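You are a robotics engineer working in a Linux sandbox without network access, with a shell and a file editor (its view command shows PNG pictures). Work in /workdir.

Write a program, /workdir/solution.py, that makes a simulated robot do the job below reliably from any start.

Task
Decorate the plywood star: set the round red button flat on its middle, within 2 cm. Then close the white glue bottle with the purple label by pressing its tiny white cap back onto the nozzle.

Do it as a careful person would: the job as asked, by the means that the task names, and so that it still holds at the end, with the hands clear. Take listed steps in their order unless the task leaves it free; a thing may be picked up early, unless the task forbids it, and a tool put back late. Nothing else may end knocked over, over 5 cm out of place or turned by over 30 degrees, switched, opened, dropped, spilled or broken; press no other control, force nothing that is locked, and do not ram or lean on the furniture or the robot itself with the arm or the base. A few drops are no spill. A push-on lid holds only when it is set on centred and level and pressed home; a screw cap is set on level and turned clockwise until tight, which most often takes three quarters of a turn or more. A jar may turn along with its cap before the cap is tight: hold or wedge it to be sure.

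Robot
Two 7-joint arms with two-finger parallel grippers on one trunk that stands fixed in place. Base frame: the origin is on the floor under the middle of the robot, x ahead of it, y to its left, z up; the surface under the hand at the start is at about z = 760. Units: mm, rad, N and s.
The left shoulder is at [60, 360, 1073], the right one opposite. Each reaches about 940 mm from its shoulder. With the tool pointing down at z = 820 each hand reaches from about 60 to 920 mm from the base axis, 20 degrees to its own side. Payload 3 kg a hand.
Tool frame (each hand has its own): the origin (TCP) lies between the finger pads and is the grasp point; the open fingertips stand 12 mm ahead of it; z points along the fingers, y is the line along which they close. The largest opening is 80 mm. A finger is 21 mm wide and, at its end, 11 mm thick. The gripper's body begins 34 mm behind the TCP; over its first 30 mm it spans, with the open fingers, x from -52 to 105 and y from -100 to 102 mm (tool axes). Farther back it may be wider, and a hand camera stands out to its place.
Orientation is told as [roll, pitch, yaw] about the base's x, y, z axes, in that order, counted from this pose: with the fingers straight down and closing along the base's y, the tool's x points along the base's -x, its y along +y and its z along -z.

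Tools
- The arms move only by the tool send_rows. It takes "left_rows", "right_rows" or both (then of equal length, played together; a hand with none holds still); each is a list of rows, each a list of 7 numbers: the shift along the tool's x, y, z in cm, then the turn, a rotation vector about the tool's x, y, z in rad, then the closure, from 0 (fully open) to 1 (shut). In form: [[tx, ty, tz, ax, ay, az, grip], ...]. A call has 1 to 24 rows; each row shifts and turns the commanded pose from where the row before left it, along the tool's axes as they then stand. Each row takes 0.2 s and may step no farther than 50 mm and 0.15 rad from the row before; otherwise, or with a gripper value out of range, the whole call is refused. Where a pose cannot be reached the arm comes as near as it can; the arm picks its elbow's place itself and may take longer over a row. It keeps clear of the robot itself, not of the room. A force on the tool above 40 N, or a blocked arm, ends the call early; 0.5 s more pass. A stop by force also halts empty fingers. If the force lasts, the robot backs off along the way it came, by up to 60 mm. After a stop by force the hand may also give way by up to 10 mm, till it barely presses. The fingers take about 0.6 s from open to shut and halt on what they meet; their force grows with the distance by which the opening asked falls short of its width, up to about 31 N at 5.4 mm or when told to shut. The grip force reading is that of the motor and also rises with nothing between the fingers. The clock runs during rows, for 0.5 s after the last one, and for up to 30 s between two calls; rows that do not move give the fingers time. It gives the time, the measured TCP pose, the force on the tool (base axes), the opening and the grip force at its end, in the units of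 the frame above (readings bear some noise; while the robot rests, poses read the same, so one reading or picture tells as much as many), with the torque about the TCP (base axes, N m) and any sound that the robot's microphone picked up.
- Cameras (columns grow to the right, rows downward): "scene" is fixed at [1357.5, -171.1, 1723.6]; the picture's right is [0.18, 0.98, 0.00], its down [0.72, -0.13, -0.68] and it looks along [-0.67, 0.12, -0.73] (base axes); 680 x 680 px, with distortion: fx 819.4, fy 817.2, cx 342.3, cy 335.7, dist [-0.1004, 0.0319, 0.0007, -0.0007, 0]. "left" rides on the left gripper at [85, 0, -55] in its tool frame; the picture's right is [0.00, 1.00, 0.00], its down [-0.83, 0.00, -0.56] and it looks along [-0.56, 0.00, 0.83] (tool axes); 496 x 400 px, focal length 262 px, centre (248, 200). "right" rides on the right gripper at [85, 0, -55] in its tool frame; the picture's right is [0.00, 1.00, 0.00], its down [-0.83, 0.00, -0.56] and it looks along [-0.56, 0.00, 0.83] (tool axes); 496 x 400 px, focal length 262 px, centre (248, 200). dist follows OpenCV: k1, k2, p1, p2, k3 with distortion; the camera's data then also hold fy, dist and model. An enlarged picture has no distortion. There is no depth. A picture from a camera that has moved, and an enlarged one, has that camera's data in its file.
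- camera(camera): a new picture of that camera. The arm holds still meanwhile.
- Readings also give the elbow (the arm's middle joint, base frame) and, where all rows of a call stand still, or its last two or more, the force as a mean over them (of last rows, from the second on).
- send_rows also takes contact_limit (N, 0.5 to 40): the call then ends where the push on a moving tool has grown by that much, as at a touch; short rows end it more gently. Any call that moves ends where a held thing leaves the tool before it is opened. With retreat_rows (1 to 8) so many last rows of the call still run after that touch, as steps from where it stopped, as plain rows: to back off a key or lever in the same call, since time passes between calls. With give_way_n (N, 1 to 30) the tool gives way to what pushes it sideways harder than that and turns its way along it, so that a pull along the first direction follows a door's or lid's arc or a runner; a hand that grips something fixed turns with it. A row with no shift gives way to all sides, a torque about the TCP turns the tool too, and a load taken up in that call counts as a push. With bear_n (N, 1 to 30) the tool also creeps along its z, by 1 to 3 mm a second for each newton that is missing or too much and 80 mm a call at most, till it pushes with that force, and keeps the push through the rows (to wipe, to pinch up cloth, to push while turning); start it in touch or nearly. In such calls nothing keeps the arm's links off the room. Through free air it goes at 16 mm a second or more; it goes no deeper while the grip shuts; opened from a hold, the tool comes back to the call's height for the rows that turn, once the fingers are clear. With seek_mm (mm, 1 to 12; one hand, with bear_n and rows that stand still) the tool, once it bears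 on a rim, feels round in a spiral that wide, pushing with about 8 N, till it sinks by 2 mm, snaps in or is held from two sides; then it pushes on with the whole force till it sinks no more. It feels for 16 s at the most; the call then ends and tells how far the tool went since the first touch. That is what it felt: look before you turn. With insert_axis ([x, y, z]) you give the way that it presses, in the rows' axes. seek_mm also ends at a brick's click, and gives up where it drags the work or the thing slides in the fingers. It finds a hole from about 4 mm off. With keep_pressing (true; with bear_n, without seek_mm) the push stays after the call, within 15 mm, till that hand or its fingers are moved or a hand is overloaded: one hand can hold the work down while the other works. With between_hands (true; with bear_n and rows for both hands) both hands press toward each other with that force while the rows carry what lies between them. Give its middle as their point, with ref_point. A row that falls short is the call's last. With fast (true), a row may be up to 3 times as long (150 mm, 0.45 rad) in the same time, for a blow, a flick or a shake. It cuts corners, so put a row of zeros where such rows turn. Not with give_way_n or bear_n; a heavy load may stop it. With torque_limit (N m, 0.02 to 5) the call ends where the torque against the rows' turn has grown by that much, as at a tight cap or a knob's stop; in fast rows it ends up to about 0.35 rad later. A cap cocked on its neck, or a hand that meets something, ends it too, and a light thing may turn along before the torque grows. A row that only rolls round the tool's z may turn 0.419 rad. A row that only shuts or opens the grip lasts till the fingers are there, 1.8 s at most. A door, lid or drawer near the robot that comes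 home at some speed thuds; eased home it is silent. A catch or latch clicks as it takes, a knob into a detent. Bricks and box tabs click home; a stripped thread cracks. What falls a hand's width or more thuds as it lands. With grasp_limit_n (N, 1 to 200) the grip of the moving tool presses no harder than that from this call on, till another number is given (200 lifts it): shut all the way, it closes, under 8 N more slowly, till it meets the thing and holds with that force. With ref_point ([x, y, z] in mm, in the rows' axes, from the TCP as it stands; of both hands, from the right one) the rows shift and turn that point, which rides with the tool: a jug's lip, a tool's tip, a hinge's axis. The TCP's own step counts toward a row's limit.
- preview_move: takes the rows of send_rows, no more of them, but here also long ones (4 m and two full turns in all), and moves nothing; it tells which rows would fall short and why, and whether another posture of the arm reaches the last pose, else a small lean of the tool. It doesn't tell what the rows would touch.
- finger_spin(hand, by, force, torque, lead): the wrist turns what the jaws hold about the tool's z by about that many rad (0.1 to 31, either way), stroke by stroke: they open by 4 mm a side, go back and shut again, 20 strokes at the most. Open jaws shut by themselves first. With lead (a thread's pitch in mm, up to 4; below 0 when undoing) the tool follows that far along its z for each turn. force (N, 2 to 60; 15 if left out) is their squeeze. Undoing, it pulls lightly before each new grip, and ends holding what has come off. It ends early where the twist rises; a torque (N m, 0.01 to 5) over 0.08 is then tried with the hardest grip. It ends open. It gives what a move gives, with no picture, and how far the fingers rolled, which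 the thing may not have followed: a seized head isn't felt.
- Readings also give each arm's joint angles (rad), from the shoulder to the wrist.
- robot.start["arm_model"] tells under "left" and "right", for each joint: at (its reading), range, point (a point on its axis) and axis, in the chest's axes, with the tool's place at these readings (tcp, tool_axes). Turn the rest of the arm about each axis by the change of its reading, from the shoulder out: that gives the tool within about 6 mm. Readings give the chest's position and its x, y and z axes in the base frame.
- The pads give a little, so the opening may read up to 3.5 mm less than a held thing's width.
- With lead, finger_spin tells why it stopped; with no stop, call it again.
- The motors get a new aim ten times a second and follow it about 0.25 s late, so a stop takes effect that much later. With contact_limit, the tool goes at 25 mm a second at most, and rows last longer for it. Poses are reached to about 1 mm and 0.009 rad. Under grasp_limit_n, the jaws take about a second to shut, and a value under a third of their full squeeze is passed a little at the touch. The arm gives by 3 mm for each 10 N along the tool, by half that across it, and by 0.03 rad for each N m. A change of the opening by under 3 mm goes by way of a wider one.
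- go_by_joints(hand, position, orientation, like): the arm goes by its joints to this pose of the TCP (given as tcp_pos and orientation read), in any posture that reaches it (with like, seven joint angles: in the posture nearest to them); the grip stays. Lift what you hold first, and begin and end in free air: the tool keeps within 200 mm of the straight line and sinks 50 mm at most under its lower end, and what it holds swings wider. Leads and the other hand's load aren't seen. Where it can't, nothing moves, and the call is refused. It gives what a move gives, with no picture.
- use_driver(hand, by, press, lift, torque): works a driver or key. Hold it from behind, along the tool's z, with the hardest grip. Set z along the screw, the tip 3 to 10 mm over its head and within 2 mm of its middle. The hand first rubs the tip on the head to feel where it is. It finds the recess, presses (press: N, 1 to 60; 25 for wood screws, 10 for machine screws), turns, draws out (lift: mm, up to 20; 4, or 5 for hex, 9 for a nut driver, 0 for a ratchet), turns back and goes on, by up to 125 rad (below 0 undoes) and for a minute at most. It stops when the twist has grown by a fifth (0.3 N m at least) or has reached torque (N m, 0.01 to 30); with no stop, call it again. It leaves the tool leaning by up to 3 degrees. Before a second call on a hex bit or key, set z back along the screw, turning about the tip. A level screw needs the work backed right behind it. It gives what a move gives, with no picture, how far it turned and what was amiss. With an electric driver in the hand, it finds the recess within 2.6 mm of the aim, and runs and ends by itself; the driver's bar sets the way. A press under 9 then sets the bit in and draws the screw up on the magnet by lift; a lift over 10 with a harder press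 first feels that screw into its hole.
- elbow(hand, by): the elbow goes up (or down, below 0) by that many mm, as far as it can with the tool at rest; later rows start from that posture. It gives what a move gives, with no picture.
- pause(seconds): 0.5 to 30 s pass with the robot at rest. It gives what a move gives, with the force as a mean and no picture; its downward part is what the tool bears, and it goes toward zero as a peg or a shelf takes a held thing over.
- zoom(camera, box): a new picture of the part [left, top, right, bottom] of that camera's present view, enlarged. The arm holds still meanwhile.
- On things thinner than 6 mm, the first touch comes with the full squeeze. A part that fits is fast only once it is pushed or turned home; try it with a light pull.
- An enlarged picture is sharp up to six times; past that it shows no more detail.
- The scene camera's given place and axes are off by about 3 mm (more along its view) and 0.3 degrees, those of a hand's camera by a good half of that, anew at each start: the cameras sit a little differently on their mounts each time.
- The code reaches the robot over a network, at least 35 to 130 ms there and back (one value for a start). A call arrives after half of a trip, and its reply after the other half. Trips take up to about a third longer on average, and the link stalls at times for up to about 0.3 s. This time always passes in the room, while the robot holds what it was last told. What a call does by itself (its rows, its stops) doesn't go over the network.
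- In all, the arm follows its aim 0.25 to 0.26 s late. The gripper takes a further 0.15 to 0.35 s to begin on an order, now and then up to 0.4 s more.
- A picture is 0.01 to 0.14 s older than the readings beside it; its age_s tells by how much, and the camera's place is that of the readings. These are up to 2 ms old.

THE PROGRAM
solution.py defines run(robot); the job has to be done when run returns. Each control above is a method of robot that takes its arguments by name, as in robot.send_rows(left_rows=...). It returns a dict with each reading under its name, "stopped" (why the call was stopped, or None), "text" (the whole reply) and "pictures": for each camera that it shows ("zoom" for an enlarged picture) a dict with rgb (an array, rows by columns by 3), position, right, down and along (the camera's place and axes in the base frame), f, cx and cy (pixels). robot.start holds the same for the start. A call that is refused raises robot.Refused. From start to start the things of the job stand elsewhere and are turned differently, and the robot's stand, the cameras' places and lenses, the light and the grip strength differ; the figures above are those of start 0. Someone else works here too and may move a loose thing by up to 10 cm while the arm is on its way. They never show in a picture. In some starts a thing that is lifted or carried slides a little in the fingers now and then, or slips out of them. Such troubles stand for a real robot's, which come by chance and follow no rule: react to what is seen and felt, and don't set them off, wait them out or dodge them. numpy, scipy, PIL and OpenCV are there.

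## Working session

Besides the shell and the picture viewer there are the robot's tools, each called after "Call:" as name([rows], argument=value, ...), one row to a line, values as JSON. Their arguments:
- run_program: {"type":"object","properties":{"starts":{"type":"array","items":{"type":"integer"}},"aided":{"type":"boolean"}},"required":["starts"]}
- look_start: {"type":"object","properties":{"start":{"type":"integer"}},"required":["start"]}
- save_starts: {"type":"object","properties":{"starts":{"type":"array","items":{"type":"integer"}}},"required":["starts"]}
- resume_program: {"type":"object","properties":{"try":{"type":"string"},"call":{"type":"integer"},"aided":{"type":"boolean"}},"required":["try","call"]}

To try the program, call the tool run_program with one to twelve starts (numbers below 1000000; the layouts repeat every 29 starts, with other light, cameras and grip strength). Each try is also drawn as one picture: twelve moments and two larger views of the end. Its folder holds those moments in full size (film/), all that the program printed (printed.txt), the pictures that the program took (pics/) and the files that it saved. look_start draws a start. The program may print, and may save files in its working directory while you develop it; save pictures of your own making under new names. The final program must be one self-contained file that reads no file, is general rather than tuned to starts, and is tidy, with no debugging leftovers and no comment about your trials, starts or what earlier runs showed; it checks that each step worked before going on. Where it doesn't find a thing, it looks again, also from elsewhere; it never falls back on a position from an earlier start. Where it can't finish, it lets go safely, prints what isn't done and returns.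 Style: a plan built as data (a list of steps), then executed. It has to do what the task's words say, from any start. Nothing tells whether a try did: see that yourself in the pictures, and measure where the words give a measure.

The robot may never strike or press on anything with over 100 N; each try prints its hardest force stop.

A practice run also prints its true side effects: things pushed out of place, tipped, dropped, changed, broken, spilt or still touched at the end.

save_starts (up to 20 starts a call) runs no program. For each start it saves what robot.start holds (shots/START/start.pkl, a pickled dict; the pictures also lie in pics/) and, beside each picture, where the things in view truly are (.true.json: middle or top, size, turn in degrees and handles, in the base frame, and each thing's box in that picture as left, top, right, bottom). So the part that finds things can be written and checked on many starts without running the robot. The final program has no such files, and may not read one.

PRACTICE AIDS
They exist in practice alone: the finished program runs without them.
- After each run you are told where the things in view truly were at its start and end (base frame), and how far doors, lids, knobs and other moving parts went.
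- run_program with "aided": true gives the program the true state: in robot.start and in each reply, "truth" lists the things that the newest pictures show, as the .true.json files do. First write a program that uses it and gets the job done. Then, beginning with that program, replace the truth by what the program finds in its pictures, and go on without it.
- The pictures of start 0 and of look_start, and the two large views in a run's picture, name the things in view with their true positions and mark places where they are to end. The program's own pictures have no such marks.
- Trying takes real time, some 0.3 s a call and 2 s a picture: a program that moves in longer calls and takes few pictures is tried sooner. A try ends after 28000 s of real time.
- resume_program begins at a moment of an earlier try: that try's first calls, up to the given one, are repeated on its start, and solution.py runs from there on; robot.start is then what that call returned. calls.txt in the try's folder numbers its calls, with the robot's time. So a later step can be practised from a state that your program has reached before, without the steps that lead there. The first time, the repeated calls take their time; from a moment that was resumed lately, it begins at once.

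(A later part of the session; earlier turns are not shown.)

```bash
cd /workdir; ls; ls dev; wc -l dev/*.py; cat dev/head.py dev/view.py
```

```text
dev
pics
runs
shots
solution.py
start0
base.py
build.sh
capdata.py
data.py
debug.py
evalbottle.py
evalcap.py
find.py
gather.py
gather2.py
head.py
job.py
kin.py
lib.py
motion.py
motion_old.py
p.sh
prof.py
sheet.py
stress.py
view.py
   68 dev/base.py
   16 dev/capdata.py
   16 dev/data.py
   58 dev/debug.py
   26 dev/evalbottle.py
   24 dev/evalcap.py
  183 dev/find.py
   85 dev/gather.py
   59 dev/gather2.py
   41 dev/head.py
  619 dev/job.py
   35 dev/kin.py
   19 dev/lib.py
  154 dev/motion.py
   94 dev/motion_old.py
   19 dev/prof.py
   10 dev/sheet.py
   28 dev/stress.py
  210 dev/view.py
 1764 total
import math
from collections import Counter
from dataclasses import dataclass
from functools import cached_property
from typing import Callable

import cv2
import numpy as np
from scipy import ndimage
from scipy.spatial.transform import Rotation

TABLE_Z = 761.0
UP = np.array([0.0, 0.0, 1.0])
TOOL_DOWN = np.diag([-1.0, 1.0, -1.0])


def heading(degrees):
    a = math.radians(degrees)
    return np.array([math.cos(a), math.sin(a), 0.0])


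def azimuth(vector):
    return math.degrees(math.atan2(vector[1], vector[0]))


def at_height(point, z):
    return np.array([point[0], point[1], z], float)


def unit(vectors):
    return vectors / np.linalg.norm(vectors, axis=-1, keepdims=True)


def spread(a, b):
    """Horizontal distance."""
    return np.linalg.norm((np.asarray(a) - b)[..., :2], axis=-1)


def tool_frame(yaw, lean=0.0):
    """Tool axes: turned by yaw about the vertical, fingers swung by lean towards that heading."""
    return Rotation.from_euler("yz", [-lean, yaw], degrees=True).as_matrix() @ TOOL_DOWN


# ---------------------------------------------------------------- pictures

EDGE_BINS = 12


class View:
    """A picture with the place of its camera."""

    def __init__(self, picture, white=1.0, on_hand=True):
        self.picture, self.white, self.on_hand = picture, white, on_hand
        rgb = picture["rgb"]
        self.eye = np.array(picture["position"], float)
        self.axes = np.array([picture["right"], picture["down"], picture["along"]], float)
        self.focal, self.centre = picture["f"], np.array([picture["cx"], picture["cy"]])
        self.size = np.array(rgb.shape[1::-1])
        if "dist" in picture:
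            lens, ideal = (np.array([[self.focal, 0, self.centre[0]], [0, fy, self.centre[1]], [0, 0, 1]])
                           for fy in (picture.get("fy", self.focal), self.focal))
            rgb = cv2.undistort(rgb, lens, np.array(picture["dist"], float), None, ideal)
        self.rgb = rgb.astype(np.float32) / np.float32(white)

    def pixel(self, points):
        local = (points - self.eye) @ self.axes.T
        return self.centre + self.focal * local[..., :2] / np.maximum(local[..., 2:], 1.0)

    def ray(self, pixels):
        flat = (pixels - self.centre) / self.focal
        return flat @ self.axes[:2] + self.axes[2]

    def on_level(self, pixels, z):
        rays = self.ray(pixels)
        return self.eye + rays * np.asarray((z - self.eye[2]) / np.minimum(rays[..., 2], -0.05))[..., None]

    def shows(self, pixels):
        return ((pixels >= 2) & (pixels <= self.size - 3)).all(axis=-1)

    def pixels_per_mm(self, point):
        return self.focal / ((point - self.eye) @ self.axes[2])

    def read(self, image, points):
        """The image's values where the points appear, and whether they are in the picture."""
        pixels = np.rint(self.pixel(points)).astype(int)
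        shown = self.shows(pixels)
        pixels[~shown] = 0
        return image[pixels[..., 1], pixels[..., 0]], shown

    def clear_of_hand(self, points):
        """Whether the sight of these points passes the camera's own fingers."""
        local = (points - self.eye) @ self.axes.T
        return (local[..., 1] < 0.24 * local[..., 2]) | (not self.on_hand)

    def repainted(self, rgb):
        view = View(self.picture, self.white, self.on_hand)
        view.rgb = rgb
        return view

    def without_lines(self, pixels):
        """The same view with bright lines thinner than this wiped out."""
        brush = cv2.getStructuringElement(cv2.MORPH_ELLIPSE, (2 * round(pixels / 2) + 1,) * 2)
        return self.repainted(cv2.morphologyEx(self.rgb, cv2.MORPH_OPEN, brush))

    def flatten(self, grid):
        """The picture laid out on a level grid, and where the grid is in sight."""
        pixels = np.float32(self.pixel(grid))
        cell = spread(grid[0, 0], grid[0, 1]) * self.pixels_per_mm(grid.mean(axis=(0, 1)))
        rgb = cv2.remap(cv2.GaussianBlur(self.rgb, (0, 0), 0.4 * cell), pixels, None, cv2.INTER_LINEAR,
                        borderMode=cv2.BORDER_REPLICATE)
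        return rgb, self.shows(pixels) & self.clear_of_hand(grid)

    @cached_property
    def brightest(self):
        return np.percentile(self.rgb.min(axis=2), 98)

    def is_white(self, rgb):
        return (np.ptp(rgb, axis=-1) < 0.2 * rgb.max(axis=-1)) & (rgb.min(axis=-1) > 0.52 * self.brightest)

    def tint(self, red, green, blue):
        return self.rgb @ np.float32([red, green, blue]) / (self.rgb.sum(axis=2) + 30)

    @cached_property
    def gradient(self):
        """Steps in relative brightness, from the colour channel that shows them best."""
        smooth = cv2.GaussianBlur(np.log(self.rgb + 25), (0, 0), 1.5)
        across, down = cv2.Sobel(smooth, -1, 1, 0) * 0.47, cv2.Sobel(smooth, -1, 0, 1) * 0.47
        channel = np.argmax(across ** 2 + down ** 2, axis=2)[..., None]
        return [np.take_along_axis(part, channel, 2)[..., 0] for part in (across, down)]

    @cached_property
    def edges(self):
        across, down = self.gradient
        weak = max(0.03, 2.5 * np.percentile(np.hypot(across, down), 25))
        steps = [(part * 4000).astype(np.int16) for part in (across, down)]
        return cv2.Canny(*steps, weak * 4000, weak * 8000, L2gradient=True) > 0

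    @cached_property
    def edge_distance(self):
        """For each direction of the edge normal: pixels to the nearest such edge."""
        normal = np.arctan2(*self.gradient[::-1]) * EDGE_BINS / np.pi
        maps = []
        for k in range(EDGE_BINS):
            off = np.abs((normal - k + EDGE_BINS / 2) % EDGE_BINS - EDGE_BINS / 2)
            maps.append(cv2.distanceTransform(np.uint8(~(self.edges & (off < 1.1))), cv2.DIST_L2, 5))
        return np.array(maps)


def white_of(picture):
    """The camera's colour cast, taking most of what it sees to be grey."""
    rgb = picture["rgb"].reshape(-1, 3).astype(float)
    rgb = rgb[(rgb.min(axis=1) > 50) & (rgb.max(axis=1) < 245)]
    return np.median(rgb / rgb.mean(axis=1, keepdims=True), axis=0) if len(rgb) > 1000 else np.ones(3)


def level_grid(centre, half, pitch, z):
    steps = np.arange(-half, half + pitch / 2, pitch)
    x, y = np.meshgrid(centre[0] + steps, centre[1] + steps, indexing="ij")
    return np.stack([x, y, np.full_like(x, z)], axis=-1)


# ---------------------------------------------------------------- turned shapes


@dataclass(frozen=True)
class Shape:
    """A turned thing: (height, radius) along its axis, the rings that show, and the part to match."""
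    profile: tuple
    rings: tuple
    lowest: float = -math.inf
    spacing: float = 0.7

    def outline(self, place, axis, eye):
        """Points and tangents of the edges seen from the eye."""
        heights, radii = np.array(self.profile, float).T
        rise = (eye - place) @ axis
        away = np.linalg.norm(eye - place - rise * axis)
        front = (eye - place - rise * axis) / away
        points, tangents = [], []
        for height, radius in self.rings:
            angle = np.arange(0, 2 * np.pi, self.spacing / radius)
            points.append(np.c_[radius * np.cos(angle), radius * np.sin(angle), np.full_like(angle, height)])
            tangents.append(np.c_[-np.sin(angle), np.cos(angle), np.zeros_like(angle)])
        for (h0, r0), (h1, r1) in zip(self.profile, self.profile[1:]):
            slope = (r1 - r0) / (h1 - h0)
            cosine = (r0 + slope * (rise - h0)) / away
            along = np.arange(self.spacing / 2, h1 - h0, self.spacing)[:, None]
            for side in (1, -1) if abs(cosine) < 1 and h0 >= self.lowest else ():
                outward = np.array([cosine, side * math.sqrt(1 - cosine ** 2), 0.0])
                points.append(r0 * outward + h0 * UP + along * (slope * outward + UP))
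                tangents.append(np.tile(slope * outward + UP, (len(along), 1)))
        points, tangents = np.vstack(points), np.vstack(tangents)
        sight = points[:, None] + unit([away, 0.0, rise] - points)[:, None] * np.geomspace(0.5, 120, 24)[:, None]
        solid = np.interp(sight[..., 2], heights, radii, left=0, right=0)
        seen = (np.hypot(sight[..., 0], sight[..., 1]) > solid - 0.15).all(axis=1)
        frame = np.array([front, np.cross(axis, front), axis])
        return place + points[seen] @ frame, tangents[seen] @ frame


BOTTLE_RADIUS, BOTTLE_HEIGHT, COLLAR_HEIGHT = 17.0, 122.0, 99.0
CAP_RADIUS, CAP_LENGTH, CAP_BORE = 4.2, 10.6, 3.15
BOTTLE_PROFILE = ((0, 17.2), (72.5, 17.2), (79.5, 15), (85.9, 10.6), (98.5, 10.6), (98.6, 4.85), (121.2, 1.5), (122, 1))
CAP_PROFILE = ((-CAP_LENGTH / 2, CAP_RADIUS), (CAP_LENGTH / 2, CAP_RADIUS))
BOTTLE = Shape(BOTTLE_PROFILE, ((1.7, 17.2), (51.5, 17.2), (64.5, 17.2), (86, 10.6), (98.5, 10.6)), spacing=2.0)
NOZZLE = Shape(BOTTLE_PROFILE, ((98.5, 10.6), (121.2, 1.5)), lowest=98.6, spacing=0.7)
NECK = Shape(BOTTLE_PROFILE[:6] + ((110, 3.15),), ((86, 10.6), (98.5, 10.6), (98.6, 4.85)), lowest=85)
CAP = Shape(CAP_PROFILE, CAP_PROFILE)
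CAP_MOUTH = Shape(CAP_PROFILE, ((CAP_LENGTH / 2 + 0.01, CAP_BORE),), lowest=math.inf, spacing=0.4)


@dataclass
class Match:
    place: np.ndarray
    axis: np.ndarray
    score: float


def agreement(view, shape, place, axis, shifts, tolerance):
    """For each shift of the shape: the share of its outline that lies on edges of the picture."""
    points, tangents = shape.outline(place, axis, view.eye)
    along = view.pixel(points + 0.1 * tangents) - view.pixel(points)
    bins = np.rint(np.arctan2(along[:, 0], -along[:, 1]) * EDGE_BINS / np.pi).astype(int) % EDGE_BINS
    weights = np.linalg.norm(along, axis=1)
    pixels = np.rint(view.pixel(points + shifts[:, None])).astype(int)
    shown = view.shows(pixels)
    pixels[~shown] = 0
    width = max(1.0, tolerance * view.pixels_per_mm(points.mean(axis=0)))
    near = np.exp(-0.5 * (view.edge_distance[bins, pixels[..., 1], pixels[..., 0]] / width) ** 2)
    return (near * shown) @ weights / np.maximum(shown @ weights, 0.6 * weights.sum())


def lattice(spans, step):
    """Shifts that fill the given half-spans (vectors) about a step apart."""
    ticks = [np.linspace(-1, 1, 2 * math.ceil(np.linalg.norm(span) / step) + 1) for span in spans]
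    return np.stack(np.meshgrid(*ticks), axis=-1).reshape(-1, len(spans)) @ np.array(spans)


def match_shape(views, shape, place, spans, step, axis=UP, hinge=None, swing=0.0, finest=0.25):
    """Best pose of a shape: shifted within the spans, and swung about the hinge by up to so many degrees."""
    best, turn_step = Match(np.array(place, float), axis, 0.0), 15.0
    while True:
        shifts, found = lattice(spans, step), []
        for angle in np.arange(-swing, swing + 0.01, turn_step) if swing else (0.0,):
            turned = Rotation.from_rotvec(hinge * angle, degrees=True).apply(best.axis) if swing else axis
            scores = np.mean([agreement(v, shape, best.place, turned, shifts, 0.7 * step) for v in views], axis=0)
            found.append(Match(best.place + shifts[scores.argmax()], turned, scores.max()))
        best = max(found, key=lambda match: match.score)
        if step <= finest:
            return best
        spans = [unit(np.array(span, float)) * 1.5 * step for span in spans]
        step, swing, turn_step = step / 2, swing and turn_step, turn_step / 2
```

```bash
cd /workdir; cat dev/find.py
```

```text
# ---------------------------------------------------------------- finding the things

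AHEAD, LEFT = heading(0), heading(90)
BUTTON_RADIUS, BUTTON_HEIGHT = 10.8, 4.0
STAR_TIP, STAR_NOTCH, STAR_HEIGHT = 50.0, 27.5, 4.0


def on_table(points):
    return (points[..., 0] > 200) & (points[..., 0] < 1100) & (np.abs(points[..., 1]) < 800)


def match_patch(view, tint, floor, z, pairs, turns, pitch):
    """Where a flat figure of this tint lies: pairs of points just inside and outside its edge must differ."""
    tint = cv2.GaussianBlur(tint, (0, 0), 0.8)
    rows, columns = np.nonzero(ndimage.binary_fill_holes(tint > floor))
    centres = view.on_level(np.c_[columns, rows], z)
    centres = np.unique(np.rint(centres[on_table(centres)] / pitch), axis=0) * pitch
    if not len(centres):
        return None
    centres[:, 2] = z

    def contrast(places, turn):
        values, shown = view.read(tint, places[:, None, None] + Rotation.from_rotvec(UP * turn, degrees=True)
                                  .apply(pairs.reshape(-1, 3)).reshape(pairs.shape))
        steps = np.clip((values[..., 0] - 1.5 * values[..., 1].clip(0)) / floor, 0, 1) * shown.all(axis=-1)
        return steps.mean(axis=1)

    scores = np.array([contrast(centres, turn) for turn in turns])
    turn, place = np.unravel_index(scores.argmax(), scores.shape)
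    places = centres[place] + lattice([6 * AHEAD, 6 * LEFT], 0.75)
    scores = contrast(places, turns[turn])
    return Match(places[scores > scores.max() - 0.03].mean(axis=0), heading(turns[turn]), scores.max())


def find_button(view, level=TABLE_Z):
    redness = np.minimum(view.tint(1, -1, 0), view.tint(1, 0, -1)) - np.abs(view.tint(0, 1, -1))
    pairs = np.array([[heading(a) * 8.5, heading(a) * 15.0] for a in range(0, 360, 15)])
    match = match_patch(view, redness, 0.12, level + BUTTON_HEIGHT / 2, pairs, [0.0], 2.0)
    return match if match and match.score > 0.9 else None


def find_star(view):
    tan = np.minimum(view.tint(1, 0, -1), 2.5 * view.tint(0, 1, -1))
    corners = np.array([heading(36 * k) * (STAR_NOTCH if k % 2 else STAR_TIP) for k in range(11)])
    sides = np.diff(corners, axis=0)
    outward = unit(np.cross(sides, UP))
    pairs = np.vstack([np.stack([corners[:-1] + share * sides + gap * outward for gap in (-3.5, 3.5)], axis=1)
                       for share in (0.25, 0.5, 0.75)])
    match = match_patch(view, tan, 0.035, TABLE_Z + STAR_HEIGHT, pairs, np.arange(0, 72, 6.0), 3.0)
    return match if match and match.score > 0.82 else None


def find_bottle(view):
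    """The foot of the upright bottle, looked for behind the purplest spots."""
    scale = view.pixels_per_mm(view.on_level(view.size / 2, TABLE_Z))
    purple = cv2.GaussianBlur(np.minimum(view.tint(0, -1, 1), 3 * view.tint(1, -1, 0)), (0, 0), max(1.5, 2.5 * scale))
    rows, columns = np.nonzero((purple == ndimage.maximum_filter(purple, round(40 * scale))) & (purple > 0.035))
    labels = view.on_level(np.c_[columns, rows], TABLE_Z + 27)[np.argsort(-purple[rows, columns])]
    for label in labels[on_table(labels)][:3]:
        foot = at_height(label + 12 * unit(at_height(label - view.eye, 0)), TABLE_Z + 1)
        match = match_shape([view], BOTTLE, foot, [30 * AHEAD, 30 * LEFT], 2.0, finest=1.0)
        if match.score > 0.38:
            return match
    return None


def best_spots(grid, score, least):
    peaks = (score == ndimage.maximum_filter(score, 11)) & (score > least)
    return grid[peaks][np.argsort(-score[peaks])]


def around(image, distance):
    """The image shifted by this many cells in twelve directions."""
    return np.array([np.roll(image, np.rint(distance * heading(a)[:2]).astype(int), (0, 1)) for a in range(0, 360, 30)])


def white_spots(view, centre, half):
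    """White specks of the cap's size that have a darker rim all round, the clearest first."""
    grid = level_grid(centre, half, 1.0, TABLE_Z + 6)
    rgb, shown = view.flatten(grid)
    light = np.log(rgb.min(axis=2) + 15)
    core = cv2.GaussianBlur(cv2.morphologyEx(light, cv2.MORPH_OPEN, np.ones((3, 3))), (0, 0), 1.5)
    steps = core - np.minimum(around(light, 5.5), around(light, 7))
    score = (steps / 0.15).clip(-1, 1).mean(axis=0) + 0.3 * np.sort(steps, axis=0)[2].clip(0, 1)
    return best_spots(grid, score * shown * view.is_white(cv2.GaussianBlur(rgb, (0, 0), 1.5)), 0.7)


def changed_spots(view, earlier, centre, half):
    """Lone specks that differ between two pictures of the fixed camera, the clearest and nearest first."""
    grid = level_grid(centre, half, 2.0, TABLE_Z + 5)
    (now, shown), (before, _) = view.flatten(grid), earlier.flatten(grid)
    change = np.uint8((128 + 256 * np.log((now + 25) / (before + 25))).clip(0, 255))
    change = ((np.float32(change) - cv2.medianBlur(change, 31)) / 256).clip(-0.15, 0.15)
    change = cv2.GaussianBlur(np.abs(cv2.GaussianBlur(change, (0, 0), 1.0)).max(axis=2), (0, 0), 1.5)
    lone = change - np.maximum(around(change, 7), around(change, 10)).max(axis=0)
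    return best_spots(grid, lone * shown * on_table(grid) / (1 + spread(grid, centre) / 200), 0.006)


def stands_out(view, cap):
    """Whether what fills this outline is white, and brighter than what lies just outside it."""
    outline = CAP.outline(cap.place, cap.axis, view.eye)[0] - cap.place
    inside, outside = (view.read(view.rgb, cap.place + scale * outline)[0] for scale in (0.5, 1.15))
    step = np.log((inside.min(axis=1) + 15) / (outside.min(axis=1) + 15)).clip(-0.3, 0.3).mean()
    return step > 0.03 and view.is_white(inside.mean(axis=0))


def find_cap(view, place, level, like=None):
    """The cap near this place: lying any way round or standing, or else much like an earlier match."""
    view = view.without_lines(1.6 * view.pixels_per_mm(place))
    plain = view.repainted(np.maximum(view.rgb, np.float32(0.4 * view.brightest)))
    spans, step = ([4 * AHEAD, 4 * LEFT], 0.5) if like else ([16 * AHEAD, 16 * LEFT], 1.0)
    matches = []
    for axis in [like.axis] if like else [UP, *map(heading, range(0, 180, 45))]:
        upright = abs(axis[2]) > 0.5
        middle = at_height(place, level + 1 + (CAP_LENGTH / 2 if upright else CAP_RADIUS))
        match = match_shape([plain], CAP, middle, spans, step, axis, UP, 0 if upright else 15)
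        match.score -= 0.1 * upright
        if match.score > 0.36 and stands_out(view, match):
            matches.append(match)
    return max(matches, key=lambda match: match.score, default=None)


def shows_bore(view, cap):
    """Whether the end that the cap's axis points to is the open one."""
    return agreement(view, CAP_MOUTH, cap.place, cap.axis, lattice([0.4 * AHEAD, 0.4 * LEFT], 0.2), 0.2).max() > 0.58


# ---------------------------------------------------------------- what else is on the table

LOW_THINGS = TABLE_Z + 28


def tall_points(views):
    """Edge points that stand well above the table, from pictures taken a little apart."""
    levels = TABLE_Z + np.arange(-8.0, 200.0, 4.0)
    size = tuple(views[0].size)
    corners = np.float32([[0, 0], [size[0], 0], [size[0], size[1] / 2], [0, size[1] / 2]])
    pixels = np.stack(np.meshgrid(np.arange(size[0]), np.arange(size[1])), axis=-1)
    details = []
    for view in views:
        light = cv2.GaussianBlur(np.log(view.rgb.mean(axis=2) + 25), (0, 0), 0.8)
        details.append(light - cv2.GaussianBlur(light, (0, 0), 4))
    points = []
    for view, detail in zip(views, details):
        chosen = view.edges & view.clear_of_hand(view.on_level(pixels, TABLE_Z))
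        costs = np.zeros((len(levels), chosen.sum()))
        for other, other_detail in zip(views, details):
            for k, z in enumerate(levels if other is not view else ()):
                warp = cv2.getPerspectiveTransform(corners, np.float32(other.pixel(view.on_level(corners, z))))
                moved = cv2.warpPerspective(other_detail, warp, size, flags=cv2.INTER_LINEAR | cv2.WARP_INVERSE_MAP)
                misfit, energy = (cv2.blur(a, (9, 9))[chosen] for a in ((moved - detail) ** 2, moved ** 2 + detail ** 2))
                costs[k] += misfit / (energy + 5e-5) / (len(views) - 1)
        least, heights = costs.min(axis=0), levels[costs.argmin(axis=0)]
        rival = np.where(np.abs(levels[:, None] - heights) > 18, costs, 1.0).min(axis=0)
        sure = (least < 0.25) & (rival > 1.5 * least + 0.05) & (heights > LOW_THINGS)
        points.append(view.on_level(pixels[chosen][sure], heights[sure]))
    cells, counts = np.unique(np.rint(np.vstack(points) / 8) * 8, axis=0, return_counts=True)
    cells = cells[(counts >= 5) & on_table(cells)]
    return cells[(np.linalg.norm(cells[:, None] - cells, axis=2) < 20).sum(axis=1) >= 3]


class Ground:
    """How much each spot looks like a thing (1) rather than bare mat, paper or table top (0)."""

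    def __init__(self, views, centre, half):
        grid = level_grid(centre, half, 1.0, TABLE_Z + 3)
        self.corner, self.map = grid[0, 0], np.ones(grid.shape[:2])
        for view in views:
            view = view.without_lines(2.0 * view.pixels_per_mm(centre))
            rgb, shown = view.read(np.uint8(view.rgb.clip(0, 255)), grid)
            fine, broad = (cv2.medianBlur(rgb, size) + 25.0 for size in (5, 41))
            contrast = np.abs(np.log(fine / broad)).max(axis=2) / 0.35
            colour = (np.ptp(fine, axis=2) / fine.sum(axis=2) - 0.05) / 0.03
            rims = view.read(ndimage.distance_transform_edt(~view.edges), grid)[0] < 2 * view.pixels_per_mm(centre)
            rims &= broad.mean(axis=2) > 0.6 * np.percentile(broad, 95)
            things = np.maximum(np.maximum(contrast, colour).clip(0, 1) ** 2, 0.4 * rims)
            self.map = np.minimum(self.map, np.where(shown & view.clear_of_hand(grid), things, 1.0))

    def clutter(self, points):
        cells = np.moveaxis((points - self.corner)[..., :2], -1, 0)
        return ndimage.map_coordinates(self.map, cells, order=0, cval=1.0)
```

```bash
cd /workdir; cat dev/motion.py; cat dev/debug.py; cat dev/build.sh
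```

```text
# ---------------------------------------------------------------- arms and cameras

CAMERA_IN_TOOL = np.array([85.0, 0.0, -55.0])
SIGHT_IN_TOOL = np.array([-0.563, 0.0, 0.826])
FINGER_LENGTH, FINGER_WIDTH, FINGER_THICKNESS = 12.0, 21.0, 11.0
HAND_BOXES = np.array([[[-35, -103, -250], [35, 103, -34]],
                       [[-55, -30, -250], [108, 30, -34]],
                       [[-12, -45, -34], [12, 45, FINGER_LENGTH]]], float)


class Setback(Exception):
    """A step has not worked out and the plan has to go back."""


def hand_gaps(points, tcp, axes):
    """Distance of each point from the hand; below zero inside it."""
    local = ((points - tcp) @ axes)[..., None, :]
    return np.maximum(HAND_BOXES[:, 0] - local, local - HAND_BOXES[:, 1]).max(axis=-1).min(axis=-1)


def pinch_pose(place, level, yaw, lean):
    """The TCP at which the fingertips touch the level with a small thing at this place between them."""
    axes = tool_frame(yaw, lean)
    pinch = axes @ [6.5 * np.sign(lean), 0.0, 9.0]
    return at_height(place - pinch, level + FINGER_LENGTH * abs(axes[2, 2]) + FINGER_WIDTH / 2 * abs(axes[2, 0]))


class Camera:
    def __init__(self, robot, name, arm=None):
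        self.robot, self.name, self.arm = robot, name, arm
        picture = robot.start["pictures"][name]
        self.white = white_of(picture)
        self.first = View(picture, self.white, arm is not None)
        self.first_pose = (arm.position, arm.axes) if arm else None

    def picture(self):
        return View(self.robot.camera(camera=self.name)["pictures"][self.name], self.white, self.first.on_hand)

    def close_up(self, point, half):
        """An enlarged picture that reaches this many mm to each side of the point."""
        if self.arm:
            point = self.first_pose[0] + self.first_pose[1] @ self.arm.axes.T @ (point - self.arm.position)
        size = self.first.size
        reach = np.clip(half * self.first.pixels_per_mm(point), size[1] / 14, size[1] / 2)
        middle = self.first.pixel(point).clip(reach, size - reach)
        box = [int(v) for v in (*(middle - reach), *(middle + reach))]
        return View(self.robot.zoom(camera=self.name, box=box)["pictures"]["zoom"], self.white, self.first.on_hand)


class Arm:
    def __init__(self, robot, name, side):
        self.robot, self.name, self.side = robot, name, side
        self.reply = robot.start
        self.shoulder = np.array(robot.start["chest position"]) + [60.0, 360.0 * side, 0.0]
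        self.rest = np.array([450.0, 380.0 * side, 1060.0])
        self.camera = Camera(robot, name, self)
        self.closure, self.yaw = 0.0, 0.0
        self._adopt_measured_pose()

    @property
    def position(self):
        return np.array(self.reply[self.name + "_tcp_pos"], float)

    @property
    def axes(self):
        return Rotation.from_euler("xyz", self.reply[self.name + "_orientation"]).as_matrix() @ TOOL_DOWN

    @property
    def width(self):
        return self.reply[self.name + "_grip_width"]

    @property
    def holds(self):
        return self.closure == 1.0 and self.width > 4.0

    def bearing(self, point):
        return azimuth(point - self.shoulder)

    def yaws(self, point, around, every):
        """The yaws, so many degrees apart, that the wrist can take over this point."""
        middle = self.bearing(point) - 44 * self.side
        return [yaw for yaw in around + np.arange(-720, 721, every) if abs(yaw - middle) < 156]

    def reaches(self, tcp, yaw, lean, spare=0.0):
        forward = tool_frame(yaw, lean)[:, 2]
        wrist = tcp - 207 * forward - self.shoulder
        along = wrist @ forward
        return math.hypot(along, np.linalg.norm(wrist - along * forward) - 88) < 710 - spare

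    def _adopt_measured_pose(self):
        self.aim, self.aim_axes = self.position, self.axes
        self.yaw += (azimuth(np.cross(self.aim_axes[:, 1], UP)) - self.yaw + 180) % 360 - 180
        self.lean = math.degrees(math.atan2(self.aim_axes[:, 2] @ heading(self.yaw), -self.aim_axes[2, 2]))

    def _send(self, rows, **options):
        self.reply = self.robot.send_rows(**{self.name + "_rows": [[float(v) for v in row] for row in rows]}, **options)
        return self.reply["stopped"] or ""

    def move(self, goal, yaw=None, lean=None, step=35.0, touch=None):
        """Go in a straight line, so many mm a row. True if a push of `touch` newtons ended the move."""
        start, begin = self.aim, np.array([self.yaw, self.lean])
        way = np.array(goal, float) - start
        swing = np.array([self.yaw if yaw is None else yaw, self.lean if lean is None else lean]) - begin
        askew = Rotation.from_matrix(self.aim_axes @ tool_frame(*begin).T).as_rotvec(degrees=True)
        count = math.ceil(max(1, np.linalg.norm(way) / step, (np.linalg.norm(swing) + np.linalg.norm(askew)) / 7))
        options = {} if touch is None else {"contact_limit": float(touch)}
        for first in range(0, count, 24):
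            rows, yaw_before = [], self.yaw
            for share in np.arange(first + 1, min(first + 24, count) + 1) / count:
                self.yaw, self.lean = begin + share * swing
                point = start + share * way
                axes = Rotation.from_rotvec((1 - share) * askew, degrees=True).as_matrix() @ tool_frame(self.yaw, self.lean)
                turn = Rotation.from_matrix(self.aim_axes.T @ axes).as_rotvec()
                rows.append([*((point - self.aim) @ self.aim_axes / 10), *turn, self.closure])
                self.aim, self.aim_axes = point, axes
            stopped = self._send(rows, **options)
            if "as much as was asked" in stopped:
                self.aim = start + unit(way) * ((self.position - start) @ unit(way))
                return True
            slant = Rotation.from_matrix(self.aim_axes.T @ self.axes).magnitude()
            if stopped or np.linalg.norm(self.position - self.aim) > 8 or slant > 0.06:
                self.yaw = (yaw_before + self.yaw) / 2
                self._adopt_measured_pose()
                raise Setback(stopped or f"the {self.name} arm fell short")
        return False

    def settle(self, goal):
        """Go to the goal and correct what the readings show to be left over sideways."""
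        self.move(self.aim + goal - self.position, step=4)
        for _ in range(4):
            if spread(self.position, goal) < 0.4:
                break
            self.move(self.aim + 0.7 * at_height(goal - self.position, 0))

    def feel_down(self, expected):
        """Lower the hand, ever slower, till it touches. Gives the height of the touch over the expected one."""
        for above, step, touch in ((25, 5.0, 6.0), (5, 2.0, 3.0), (-7, 0.6, 2.5)):
            if self.aim[2] > expected + above and self.move(at_height(self.aim, expected + above), step=step, touch=touch):
                return self.position[2] - expected
        raise Setback("the hand met nothing to rest on")

    def open(self, width):
        self.closure = 1 - width / 80
        self._send([[0, 0, 0, 0, 0, 0, self.closure]])

    def grip(self, force):
        self.closure = 1.0
        self._send([[0, 0, 0, 0, 0, 0, self.closure]], grasp_limit_n=float(force))

    def expect_width(self, least, most, thing):
        if not least < self.width < most:
            raise Setback(f"the {thing} is not in the fingers")


# ======== development only
import pickle, traceback, sys, time
LOG, TRUTH, STATE = [], {}, {"step": ""}
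def tp(n): return np.array(TRUTH[n]["centre"], float) if n in TRUTH else np.full(3, np.nan)
class Spy:
    def __init__(self, robot):
        self.r, self.start, self.Refused, self.last, self.calls = robot, robot.start, robot.Refused, robot.start, 0
        self.note(robot.start)
    def note(self, r):
        for t in r.get("truth", []): TRUTH[t["name"]] = t
    def shot(self, r, cam):
        self.note(r); self.calls += 1
        f = sys._getframe(3); who = f.f_code.co_name
        LOG.append(dict(step=STATE["step"], tag=who, cam=cam, pic=list(r["pictures"].values())[0], truth=dict(TRUTH), call=self.calls,
                        white=white_of(self.start["pictures"][cam]), pose={a.name: (a.position, a.axes, a.width) for a in (STATE["job"].left, STATE["job"].right)}))
        return r
    def camera(self, camera): return self.shot(self.r.camera(camera=camera), camera)
    def zoom(self, camera, box): return self.shot(self.r.zoom(camera=camera, box=box), camera)
    def send_rows(self, **k):
        self.last = self.r.send_rows(**k); self.calls += 1
        if self.last.get("heard"): say("heard", self.last["heard"])
        return self.last
NOTES = []
def say(*a):
    with np.printoptions(precision=1, suppress=True): NOTES.append(" ".join(f"{v:.2f}" if isinstance(v, float) else str(v) for v in a))
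def spy_on(cls, name, fmt):
    f = getattr(cls, name)
    def g(self, *a, **k):
        r = f(self, *a, **k); say("   ", name, *fmt(self, a, r)); return r
    setattr(cls, name, g)
spy_on(Job, "choose_cap_grasp", lambda j, a, r: (r.tcp, r.yaw, r.lean, r.for_capping))
spy_on(Job, "see_cap", lambda j, a, r: (a[0], r and (r.place.round(1), r.axis.round(2), round(float(r.score), 2)), "true", tp("glue cap")))
spy_on(Job, "hover_over_cap", lambda j, a, r: (r, j.cap.place, j.cap.score, "true", tp("glue cap")))
spy_on(Job, "see_button", lambda j, a, r: (j.button, "true", tp("button"), j.right.yaw, j.right.lean))
spy_on(Job, "see_bottle", lambda j, a, r: (j.bottle, "true", tp("glue bottle")))
spy_on(Job, "measure_cap", lambda j, a, r: ("rel", r[0].place - r[1], "true", tp("glue cap") - at_height(tp("glue bottle"), 762), "tilt", math.degrees(math.asin(r[0].axis @ heading(105))), "score", r[0].score, "intool", j.left.axes.T @ (r[0].place - j.left.position)))
spy_on(Job, "cap_height", lambda j, a, r: (r, "true", tp("glue cap")))
spy_on(Job, "push_down", lambda j, a, r: (j.snapped, j.left.position, a[0]))
spy_on(Arm, "feel_down", lambda m, a, r: (r, m.yaw, m.lean, m.reply[m.name + "_ft_force"]))
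spy_on(Arm, "grip", lambda m, a, r: (m.width,))
spy_on(Arm, "settle", lambda m, a, r: (m.position - a[0],))
def wrap(step):
    def action(job):
        STATE["job"], STATE["step"] = job, step.name
        say(f"{step.name} [call {job.left.robot.calls}, t={job.left.robot.last['clock']}]")
        try: (HOOKS.get(step.name) or (lambda job, act: act(job)))(job, step.action)
        except Setback as e: say("  SETBACK", e); raise
    return Step(step.name, action, step.back_to, step.skip, step.tries)
HOOKS = {}
PLAN = [wrap(s) for s in PLAN]
real_run = run
def run(robot):
    try: real_run(Spy(robot))
    except Exception: print(traceback.format_exc()[-700:])
    finally:
        pickle.dump(LOG, open("log.pkl", "wb")); open("notes.txt", "w").write("\n".join(NOTES) + "\n")
#!/bin/bash
# usage: build.sh [extra dev files...]
cd /workdir/dev; cat head.py view.py find.py motion.py job.py "$@" > ../solution.py; python3 -m pyflakes ../solution.py 2>/dev/null; python3 -c "exec(open('../solution.py').read())"; wc -l ../solution.py
```

```bash
cd /workdir; sed -n 1,330p dev/job.py
```

```text
# ---------------------------------------------------------------- the job

SAFE_Z, LOW_Z, LOOK_Z, SCAN_Z = 930.0, 805.0, 1000.0, 1085.0
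LOOKOUTS = ((560, 130), (700, 130), (400, 130), (560, 420), (700, 420))
BUTTON_OPENING, BOTTLE_OPENING, CAP_OPENING = 36.0, 48.0, 22.0
BUTTON_WIDTHS, COLLAR_WIDTHS, CAP_WIDTHS = (17.0, 25.0), (17.0, 24.0), (6.0, 12.5)
BOTTLE_AXIS = np.array([(45, 17.2), (72, 17.2), (85, 13.0), (99, 10.6), (124, 4.5)])
BOTTLE_FOOT = np.array([radius * heading(a) for radius in (7, 14, 20, 25) for a in range(0, 360, 15)])
COLLAR_GRIP, CAP_HOME = 100.0, 118.0
SIDE_TURN = ((30.0, 0.0), (65.0, -20.0), (105.0, -90.0))
SIDE_YAW, TURN_Z, WATCH_LEAN = SIDE_TURN[-1][0], 950.0, 30.0
TIPPING_LEANS = (15.0, -38.0)


def bottle_gap(foot, tcp, axes):
    return (hand_gaps(foot + BOTTLE_AXIS[:, :1] * UP, tcp, axes) - BOTTLE_AXIS[:, 1]).min()


def capping_place(foot):
    """The TCP of the sideways hand that holds the cap a little above the nozzle."""
    return foot + (BOTTLE_HEIGHT + 23) * UP + 7 * heading(SIDE_YAW)


def watching_place(foot):
    """The TCP of the other hand when its camera looks at the nozzle from the opposite side."""
    return foot + (BOTTLE_HEIGHT + 8) * UP - tool_frame(SIDE_YAW, WATCH_LEAN) @ (200 * SIGHT_IN_TOOL + CAMERA_IN_TOOL)


@dataclass
class Grasp:
    tcp: np.ndarray
    yaw: float
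    lean: float
    for_capping: bool = False


class Job:
    """The right hand sets the button; the left one handles bottle and cap while the right camera watches."""

    def __init__(self, robot):
        self.left, self.right = Arm(robot, "left", 1), Arm(robot, "right", -1)
        self.scene = Camera(robot, "scene")
        self.tall, self.scanned, self.snags = np.empty((0, 3)), [], []
        self.star = self.button = self.bottle = self.bottle_home = self.cap = self.grasp = self.ground = None
        self.snapped = self.capped = False
        for camera in (self.left.camera, self.right.camera, self.scene):
            for name, finder in (("star", find_star), ("button", find_button), ("bottle", find_bottle)):
                match = finder(camera.first)
                if match:
                    setattr(self, name, match.place)

    # ------------------------------------------------------------ getting about

    def room(self, tcp, yaw, lean, with_bottle=True):
        """The hand's least distance from anything tall."""
        axes = tool_frame(yaw, lean)
        gap = hand_gaps(self.tall, tcp, axes).min(initial=100.0)
        return min(gap, bottle_gap(self.bottle, tcp, axes)) if with_bottle and self.bottle is not None else gap

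    def rise(self, arm, z):
        sideways = arm.lean < -45
        z = max(z, TURN_Z) if sideways else z
        if arm.aim[2] < z - 1:
            arm.move(at_height(arm.aim, z), step=20)
        for yaw, lean in reversed(SIDE_TURN[:-1]) if sideways else ():
            arm.move(arm.aim, yaw, lean)

    def retire(self, arm):
        if np.linalg.norm(arm.aim - arm.rest) > 1:
            self.rise(arm, SAFE_Z)
            arm.move(arm.rest, 0, 0)

    def travel(self, arm, goal, yaw, lean, lowest=SAFE_Z):
        """With the other arm out of the way: up, across at a height that clears everything, and gently down."""
        self.retire(self.left if arm is self.right else self.right)
        if arm.lean < -45:
            self.rise(arm, TURN_Z)
        path = np.linspace([*arm.aim[:2], arm.yaw, arm.lean], [*goal[:2], yaw, lean], 24)
        height = max(lowest, goal[2])
        while height < LOOK_Z and min(self.room(at_height(p, height), p[2], p[3]) for p in path) < 25:
            height += 25
        self.rise(arm, height)
        arm.move(at_height(goal, height), yaw, lean)
        if height > goal[2] + 1 and arm.move(goal, step=5, touch=6):
            self.tall = np.vstack([self.tall, arm.position + [[0, 0, 34]]])
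            raise Setback("something is in the hand's way")

    def look_down(self, arm, point, z, yaw=None):
        """Hold the hand over the point, or as near to that as the arm reaches."""
        yaw = arm.bearing(point) if yaw is None else yaw
        tcp = at_height(point, z)
        while not arm.reaches(tcp, yaw, 0, spare=5):
            tcp = tcp - 5 * heading(arm.bearing(tcp))
        self.travel(arm, tcp, yaw, 0)

    # ------------------------------------------------------------ looking

    def sights(self, arm, near):
        if near is not None:
            self.look_down(arm, near - 40 * heading(arm.bearing(near)), LOOK_Z)
            yield arm.camera.picture()
        for looker in (arm, self.left if arm is self.right else self.right):
            self.retire(self.left)
            self.retire(self.right)
            yield self.scene.picture()
            for ahead, aside in LOOKOUTS:
                self.look_down(looker, np.array([ahead, aside * looker.side, 0.0]), SCAN_Z, 0.0)
                yield looker.camera.picture()

    def seek(self, finder, thing, arm, near):
        """Look for a thing where it was last, then from one place after another."""
        for view in self.sights(arm, near):
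            match = finder(view)
            if match:
                return match.place
        raise Setback(f"the {thing} is nowhere to be seen")

    def scan(self, arm, point):
        """Learn from three pictures what stands tall around the point."""
        yaw = arm.bearing(point)
        distance = min(spread(point, arm.shoulder) - 55, 700)
        lean = np.clip((spread(point, arm.shoulder) - 55 - distance) / 8, 0, 15)
        views = []
        for back, aside in ((50, 0), (0, -35), (0, 35)):
            tcp = arm.shoulder + (distance - back) * heading(yaw) + aside * heading(yaw + 90)
            self.travel(arm, at_height(tcp, SCAN_Z), yaw, lean)
            views.append(arm.camera.picture())
        bottle = find_bottle(views[-1])
        if bottle:
            self.bottle = bottle.place
        points = tall_points(views)
        self.tall = np.vstack([self.tall, points if self.bottle is None else points[spread(points, self.bottle) > 35]])
        self.scanned.append(point)
        return views

    def scan_once(self, arm, point):
        if all(spread(point, done) > 70 for done in self.scanned):
            self.scan(arm, point)

    # ------------------------------------------------------------ pinching small things

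    def level_at(self, place):
        """The table's height, or that of a raised surface which the fingers have met twice at this place."""
        heights = sorted(height for where, _, height in self.snags if spread(where, place) < 25)
        return next((low for low, high in zip(heights, heights[1:]) if high - low < 2 and low > TABLE_Z + 4), TABLE_Z)

    def choose_grasp(self, arm, place, yaws, leans, opening=0.0, ground=None, with_bottle=True):
        """The reachable pose with most room for the hand and least under the fingers; None if none has room."""
        tips = lattice([(FINGER_WIDTH / 2 + 4) * AHEAD, (FINGER_THICKNESS / 2 + 4) * LEFT], 1.5)
        tips = np.vstack([tips + side * (opening + FINGER_THICKNESS) / 2 * LEFT for side in (1, -1)])
        options = []
        for yaw in yaws:
            cost = abs(yaw - arm.yaw) / 600
            cost += 3 * sum(spread(where, place) < 15 and abs((yaw - tried + 90) % 180 - 90) < 25
                            for where, tried, _ in self.snags)
            if ground:
                cost += 12 * ground.clutter(place + Rotation.from_rotvec(yaw * UP, degrees=True).apply(tips)).mean()
            for lean in leans:
                tcp = pinch_pose(place, self.level_at(place), yaw, lean)
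                room = self.room(tcp, yaw, lean, with_bottle)
                if room > 4 and arm.reaches(tcp, yaw, lean):
                    options.append((cost + abs(lean) / 15 + max(0, 35 - room) / 10, Grasp(tcp, yaw, lean)))
        return min(options, key=lambda option: option[0])[1] if options else None

    def pinch(self, arm, place, yaw, widths, thing):
        """From just above: rest the fingertips on the table around the thing, close them and lift it."""
        level = self.level_at(place)
        tcp = pinch_pose(place, level, yaw, arm.lean)
        arm.move(at_height(tcp, arm.aim[2]), yaw)
        early = arm.feel_down(tcp[2])
        if early > 5:
            self.snags.append((place, yaw, level + early))
            raise Setback(f"a finger came down on something beside the {thing}")
        arm.move(arm.aim + 0.3 * UP)
        arm.grip(12)
        if not widths[0] < arm.width < widths[1]:
            self.snags.append((place, yaw, level))
            arm.open(arm.width + 14)
            raise Setback(f"the fingers missed the {thing}")
        arm.move(arm.aim + 18 * UP, step=8)
        arm.expect_width(*widths, thing)

    # ------------------------------------------------------------ the button

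    def find_the_star(self):
        if self.star is None or self.scanned:
            self.star = self.seek(find_star, "star", self.right, self.star)
        self.scan_once(self.right, self.star)

    def find_the_button(self):
        if self.button is None or len(self.scanned) > 1:
            self.button = self.seek(find_button, "button", self.right, self.button)
        self.scan_once(self.right, self.button)

    def see_button(self, half):
        view = self.right.camera.close_up(self.button, half)
        match = find_button(view, self.level_at(self.button))
        if not match or spread(match.place, self.button) > half / 2.5:
            raise Setback("the button is not where it was")
        self.button = match.place
        return view

    def pick_button(self):
        arm = self.right
        arm.open(BUTTON_OPENING)
        self.look_down(arm, self.button, SAFE_Z)
        ground = Ground([self.see_button(80)], self.button, 70)
        grasp = self.choose_grasp(arm, self.button, arm.yaws(self.button, 0, 10), (0, 12, -12, -22), BUTTON_OPENING, ground)
        if not grasp:
            raise Setback("the hand cannot get at the button")
        self.travel(arm, grasp.tcp + 55 * UP, grasp.yaw, grasp.lean)
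        self.see_button(35)
        self.pinch(arm, self.button, grasp.yaw, BUTTON_WIDTHS, "button")

    def set_button(self):
        arm = self.right
        spot = self.choose_grasp(arm, self.star, arm.yaws(self.star, 0, 10), (0, 6, -6, 12, -12, 18, -22, -32))
        if not spot:
            raise Setback("the hand cannot get at the star")
        self.travel(arm, spot.tcp + 55 * UP, spot.yaw, spot.lean, lowest=LOW_Z)
        arm.expect_width(*BUTTON_WIDTHS, "button")
        star = find_star(arm.camera.close_up(self.star, 70))
        if not star or spread(star.place, self.star) > 18:
            raise Setback("the star is not where it was")
        self.star = self.button = star.place
        tcp = at_height(self.star - arm.axes @ [0, 0, 10], pinch_pose(self.star, self.star[2], spot.yaw, spot.lean)[2])
        arm.move(at_height(tcp, arm.aim[2]))
        if arm.feel_down(tcp[2]) > 14:
            raise Setback("the hand came down on something over the star")
        arm.open(BUTTON_OPENING)
        arm.move(arm.aim + 55 * UP, step=12)
        self.check_button(arm.camera.close_up(self.star, 70))

    def check_button(self, view):
        button, star = find_button(view, TABLE_Z + STAR_HEIGHT), find_star(view)
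        if not (button and star and spread(button.place, star.place) < 12):
            raise Setback("the button does not lie flat on the middle of the star")

    # ------------------------------------------------------------ the bottle

    def see_bottle(self):
        """With the hand above the bottle: note where exactly it stands."""
        match = find_bottle(self.left.camera.close_up(self.bottle + 70 * UP, 75))
        if not match or spread(match.place, self.bottle) > 25:
            raise Setback("the bottle is not where it was")
        self.bottle = match.place

    def track_clutter(self, goal):
        """The most clutter that the bottle's foot would pass over on its way to the goal."""
        track = np.linspace(self.bottle, goal, 12)[1:, None] + 0.8 * BOTTLE_FOOT
        return (self.ground.clutter(track) * (spread(track, self.bottle) > 24)).mean(axis=1).max()

    def move_bottle(self, goal):
        """Carry it by the collar, just clear of the table and along the gap between the fingers."""
        arm = self.left
        arm.open(BOTTLE_OPENING)
        for _ in range(5):
            yaws = arm.yaws((self.bottle + goal) / 2, azimuth(goal - self.bottle), 180) or [arm.yaw]
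            self.travel(arm, at_height(self.bottle, SAFE_Z), min(yaws, key=lambda yaw: abs(yaw - arm.yaw)), 0)
            self.see_bottle()
            if spread(self.bottle, goal) < 10:
                return
            self.bottle_home = self.bottle if self.bottle_home is None else self.bottle_home
            lift = 4.0 if self.track_clutter(goal) < 0.15 else 20.0
            arm.move(at_height(self.bottle, SAFE_Z))
            if arm.move(self.bottle + COLLAR_GRIP * UP, step=5, touch=5):
                raise Setback("the hand came down on the bottle")
            try:
                arm.grip(15)
                arm.expect_width(*COLLAR_WIDTHS, "bottle")
                arm.move(arm.aim + lift * UP, step=2)
                arm.move(at_height(goal, arm.aim[2]), step=8)
                arm.expect_width(*COLLAR_WIDTHS, "bottle")
                self.bottle = goal
            finally:
                if arm.width > COLLAR_WIDTHS[0]:
                    arm.feel_down(self.bottle[2] + COLLAR_GRIP)
                arm.open(BOTTLE_OPENING)
                self.rise(arm, SAFE_Z)
            self.see_bottle()
            if spread(self.bottle, goal) < 10:
                return
        raise Setback("the bottle did not get to its place")

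    def find_the_bottle(self):
        self.bottle = self.seek(find_bottle, "bottle", self.left, self.bottle)

    def suits_capping(self, foot):
        return (self.left.reaches(at_height(foot, SAFE_Z), 0, 0)
                and self.right.reaches(watching_place(foot), SIDE_YAW, WATCH_LEAN, spare=5)
                and self.room(capping_place(foot) - 30 * UP, *SIDE_TURN[-1], with_bottle=False) > 15)

    def make_room(self):
        """Choose how to take the cap, and move the bottle if it stands in the way of that."""
        self.grasp = self.choose_cap_grasp()
        hand = self.grasp.tcp, tool_frame(self.grasp.yaw, self.grasp.lean)
        if bottle_gap(self.bottle, *hand) > 8 and self.suits_capping(self.bottle):
            return
        options = []
        for spot in level_grid(self.bottle, 160, 8.0, self.bottle[2]).reshape(-1, 3):
            gap = bottle_gap(spot, *hand)
            passing = spread(np.linspace(self.bottle, spot, 30), self.cap.place).min()
            if gap > 15 and spread(spot, self.star) > 75 and passing > min(spread(self.bottle, self.cap.place) - 1, 32):
                cost = spread(spot, self.bottle) / 60 + max(0, 25 - gap) / 15
                cost += 25 * self.ground.clutter(spot + BOTTLE_FOOT).mean() + 8 * self.track_clutter(spot)
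                options.append((cost, spot))
        spot = next((spot for _, spot in sorted(options, key=lambda option: option[0]) if self.suits_capping(spot)), None)
        if spot is None:
            raise Setback("there is no free place for the bottle")
        self.move_bottle(spot)

    def return_bottle(self):
        if self.bottle_home is not None and spread(self.bottle, self.bottle_home) > 12:
            self.move_bottle(self.bottle_home)

    # ------------------------------------------------------------ the cap

    def cap_sights(self, centre):
        """Close pictures from changing sides: of the centre first, then of the parts of the table around it."""
        arm = self.left
        for middle in [centre] + [centre + 190 * heading(a) for a in range(0, 360, 60)]:
            for turn in (-150, 0) if middle is centre else (0,):
                self.look_down(arm, middle - 30 * heading(arm.bearing(middle) + turn), LOOK_Z, arm.bearing(middle) + turn)
                yield arm.camera.close_up(middle, 125), middle
            yield self.scene.close_up(middle, 140), middle

    def see_cap(self, place):
        caps = find_caps(self.left.camera.close_up(place, 25), place, 18, 0.25, self.level_at(place))
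```

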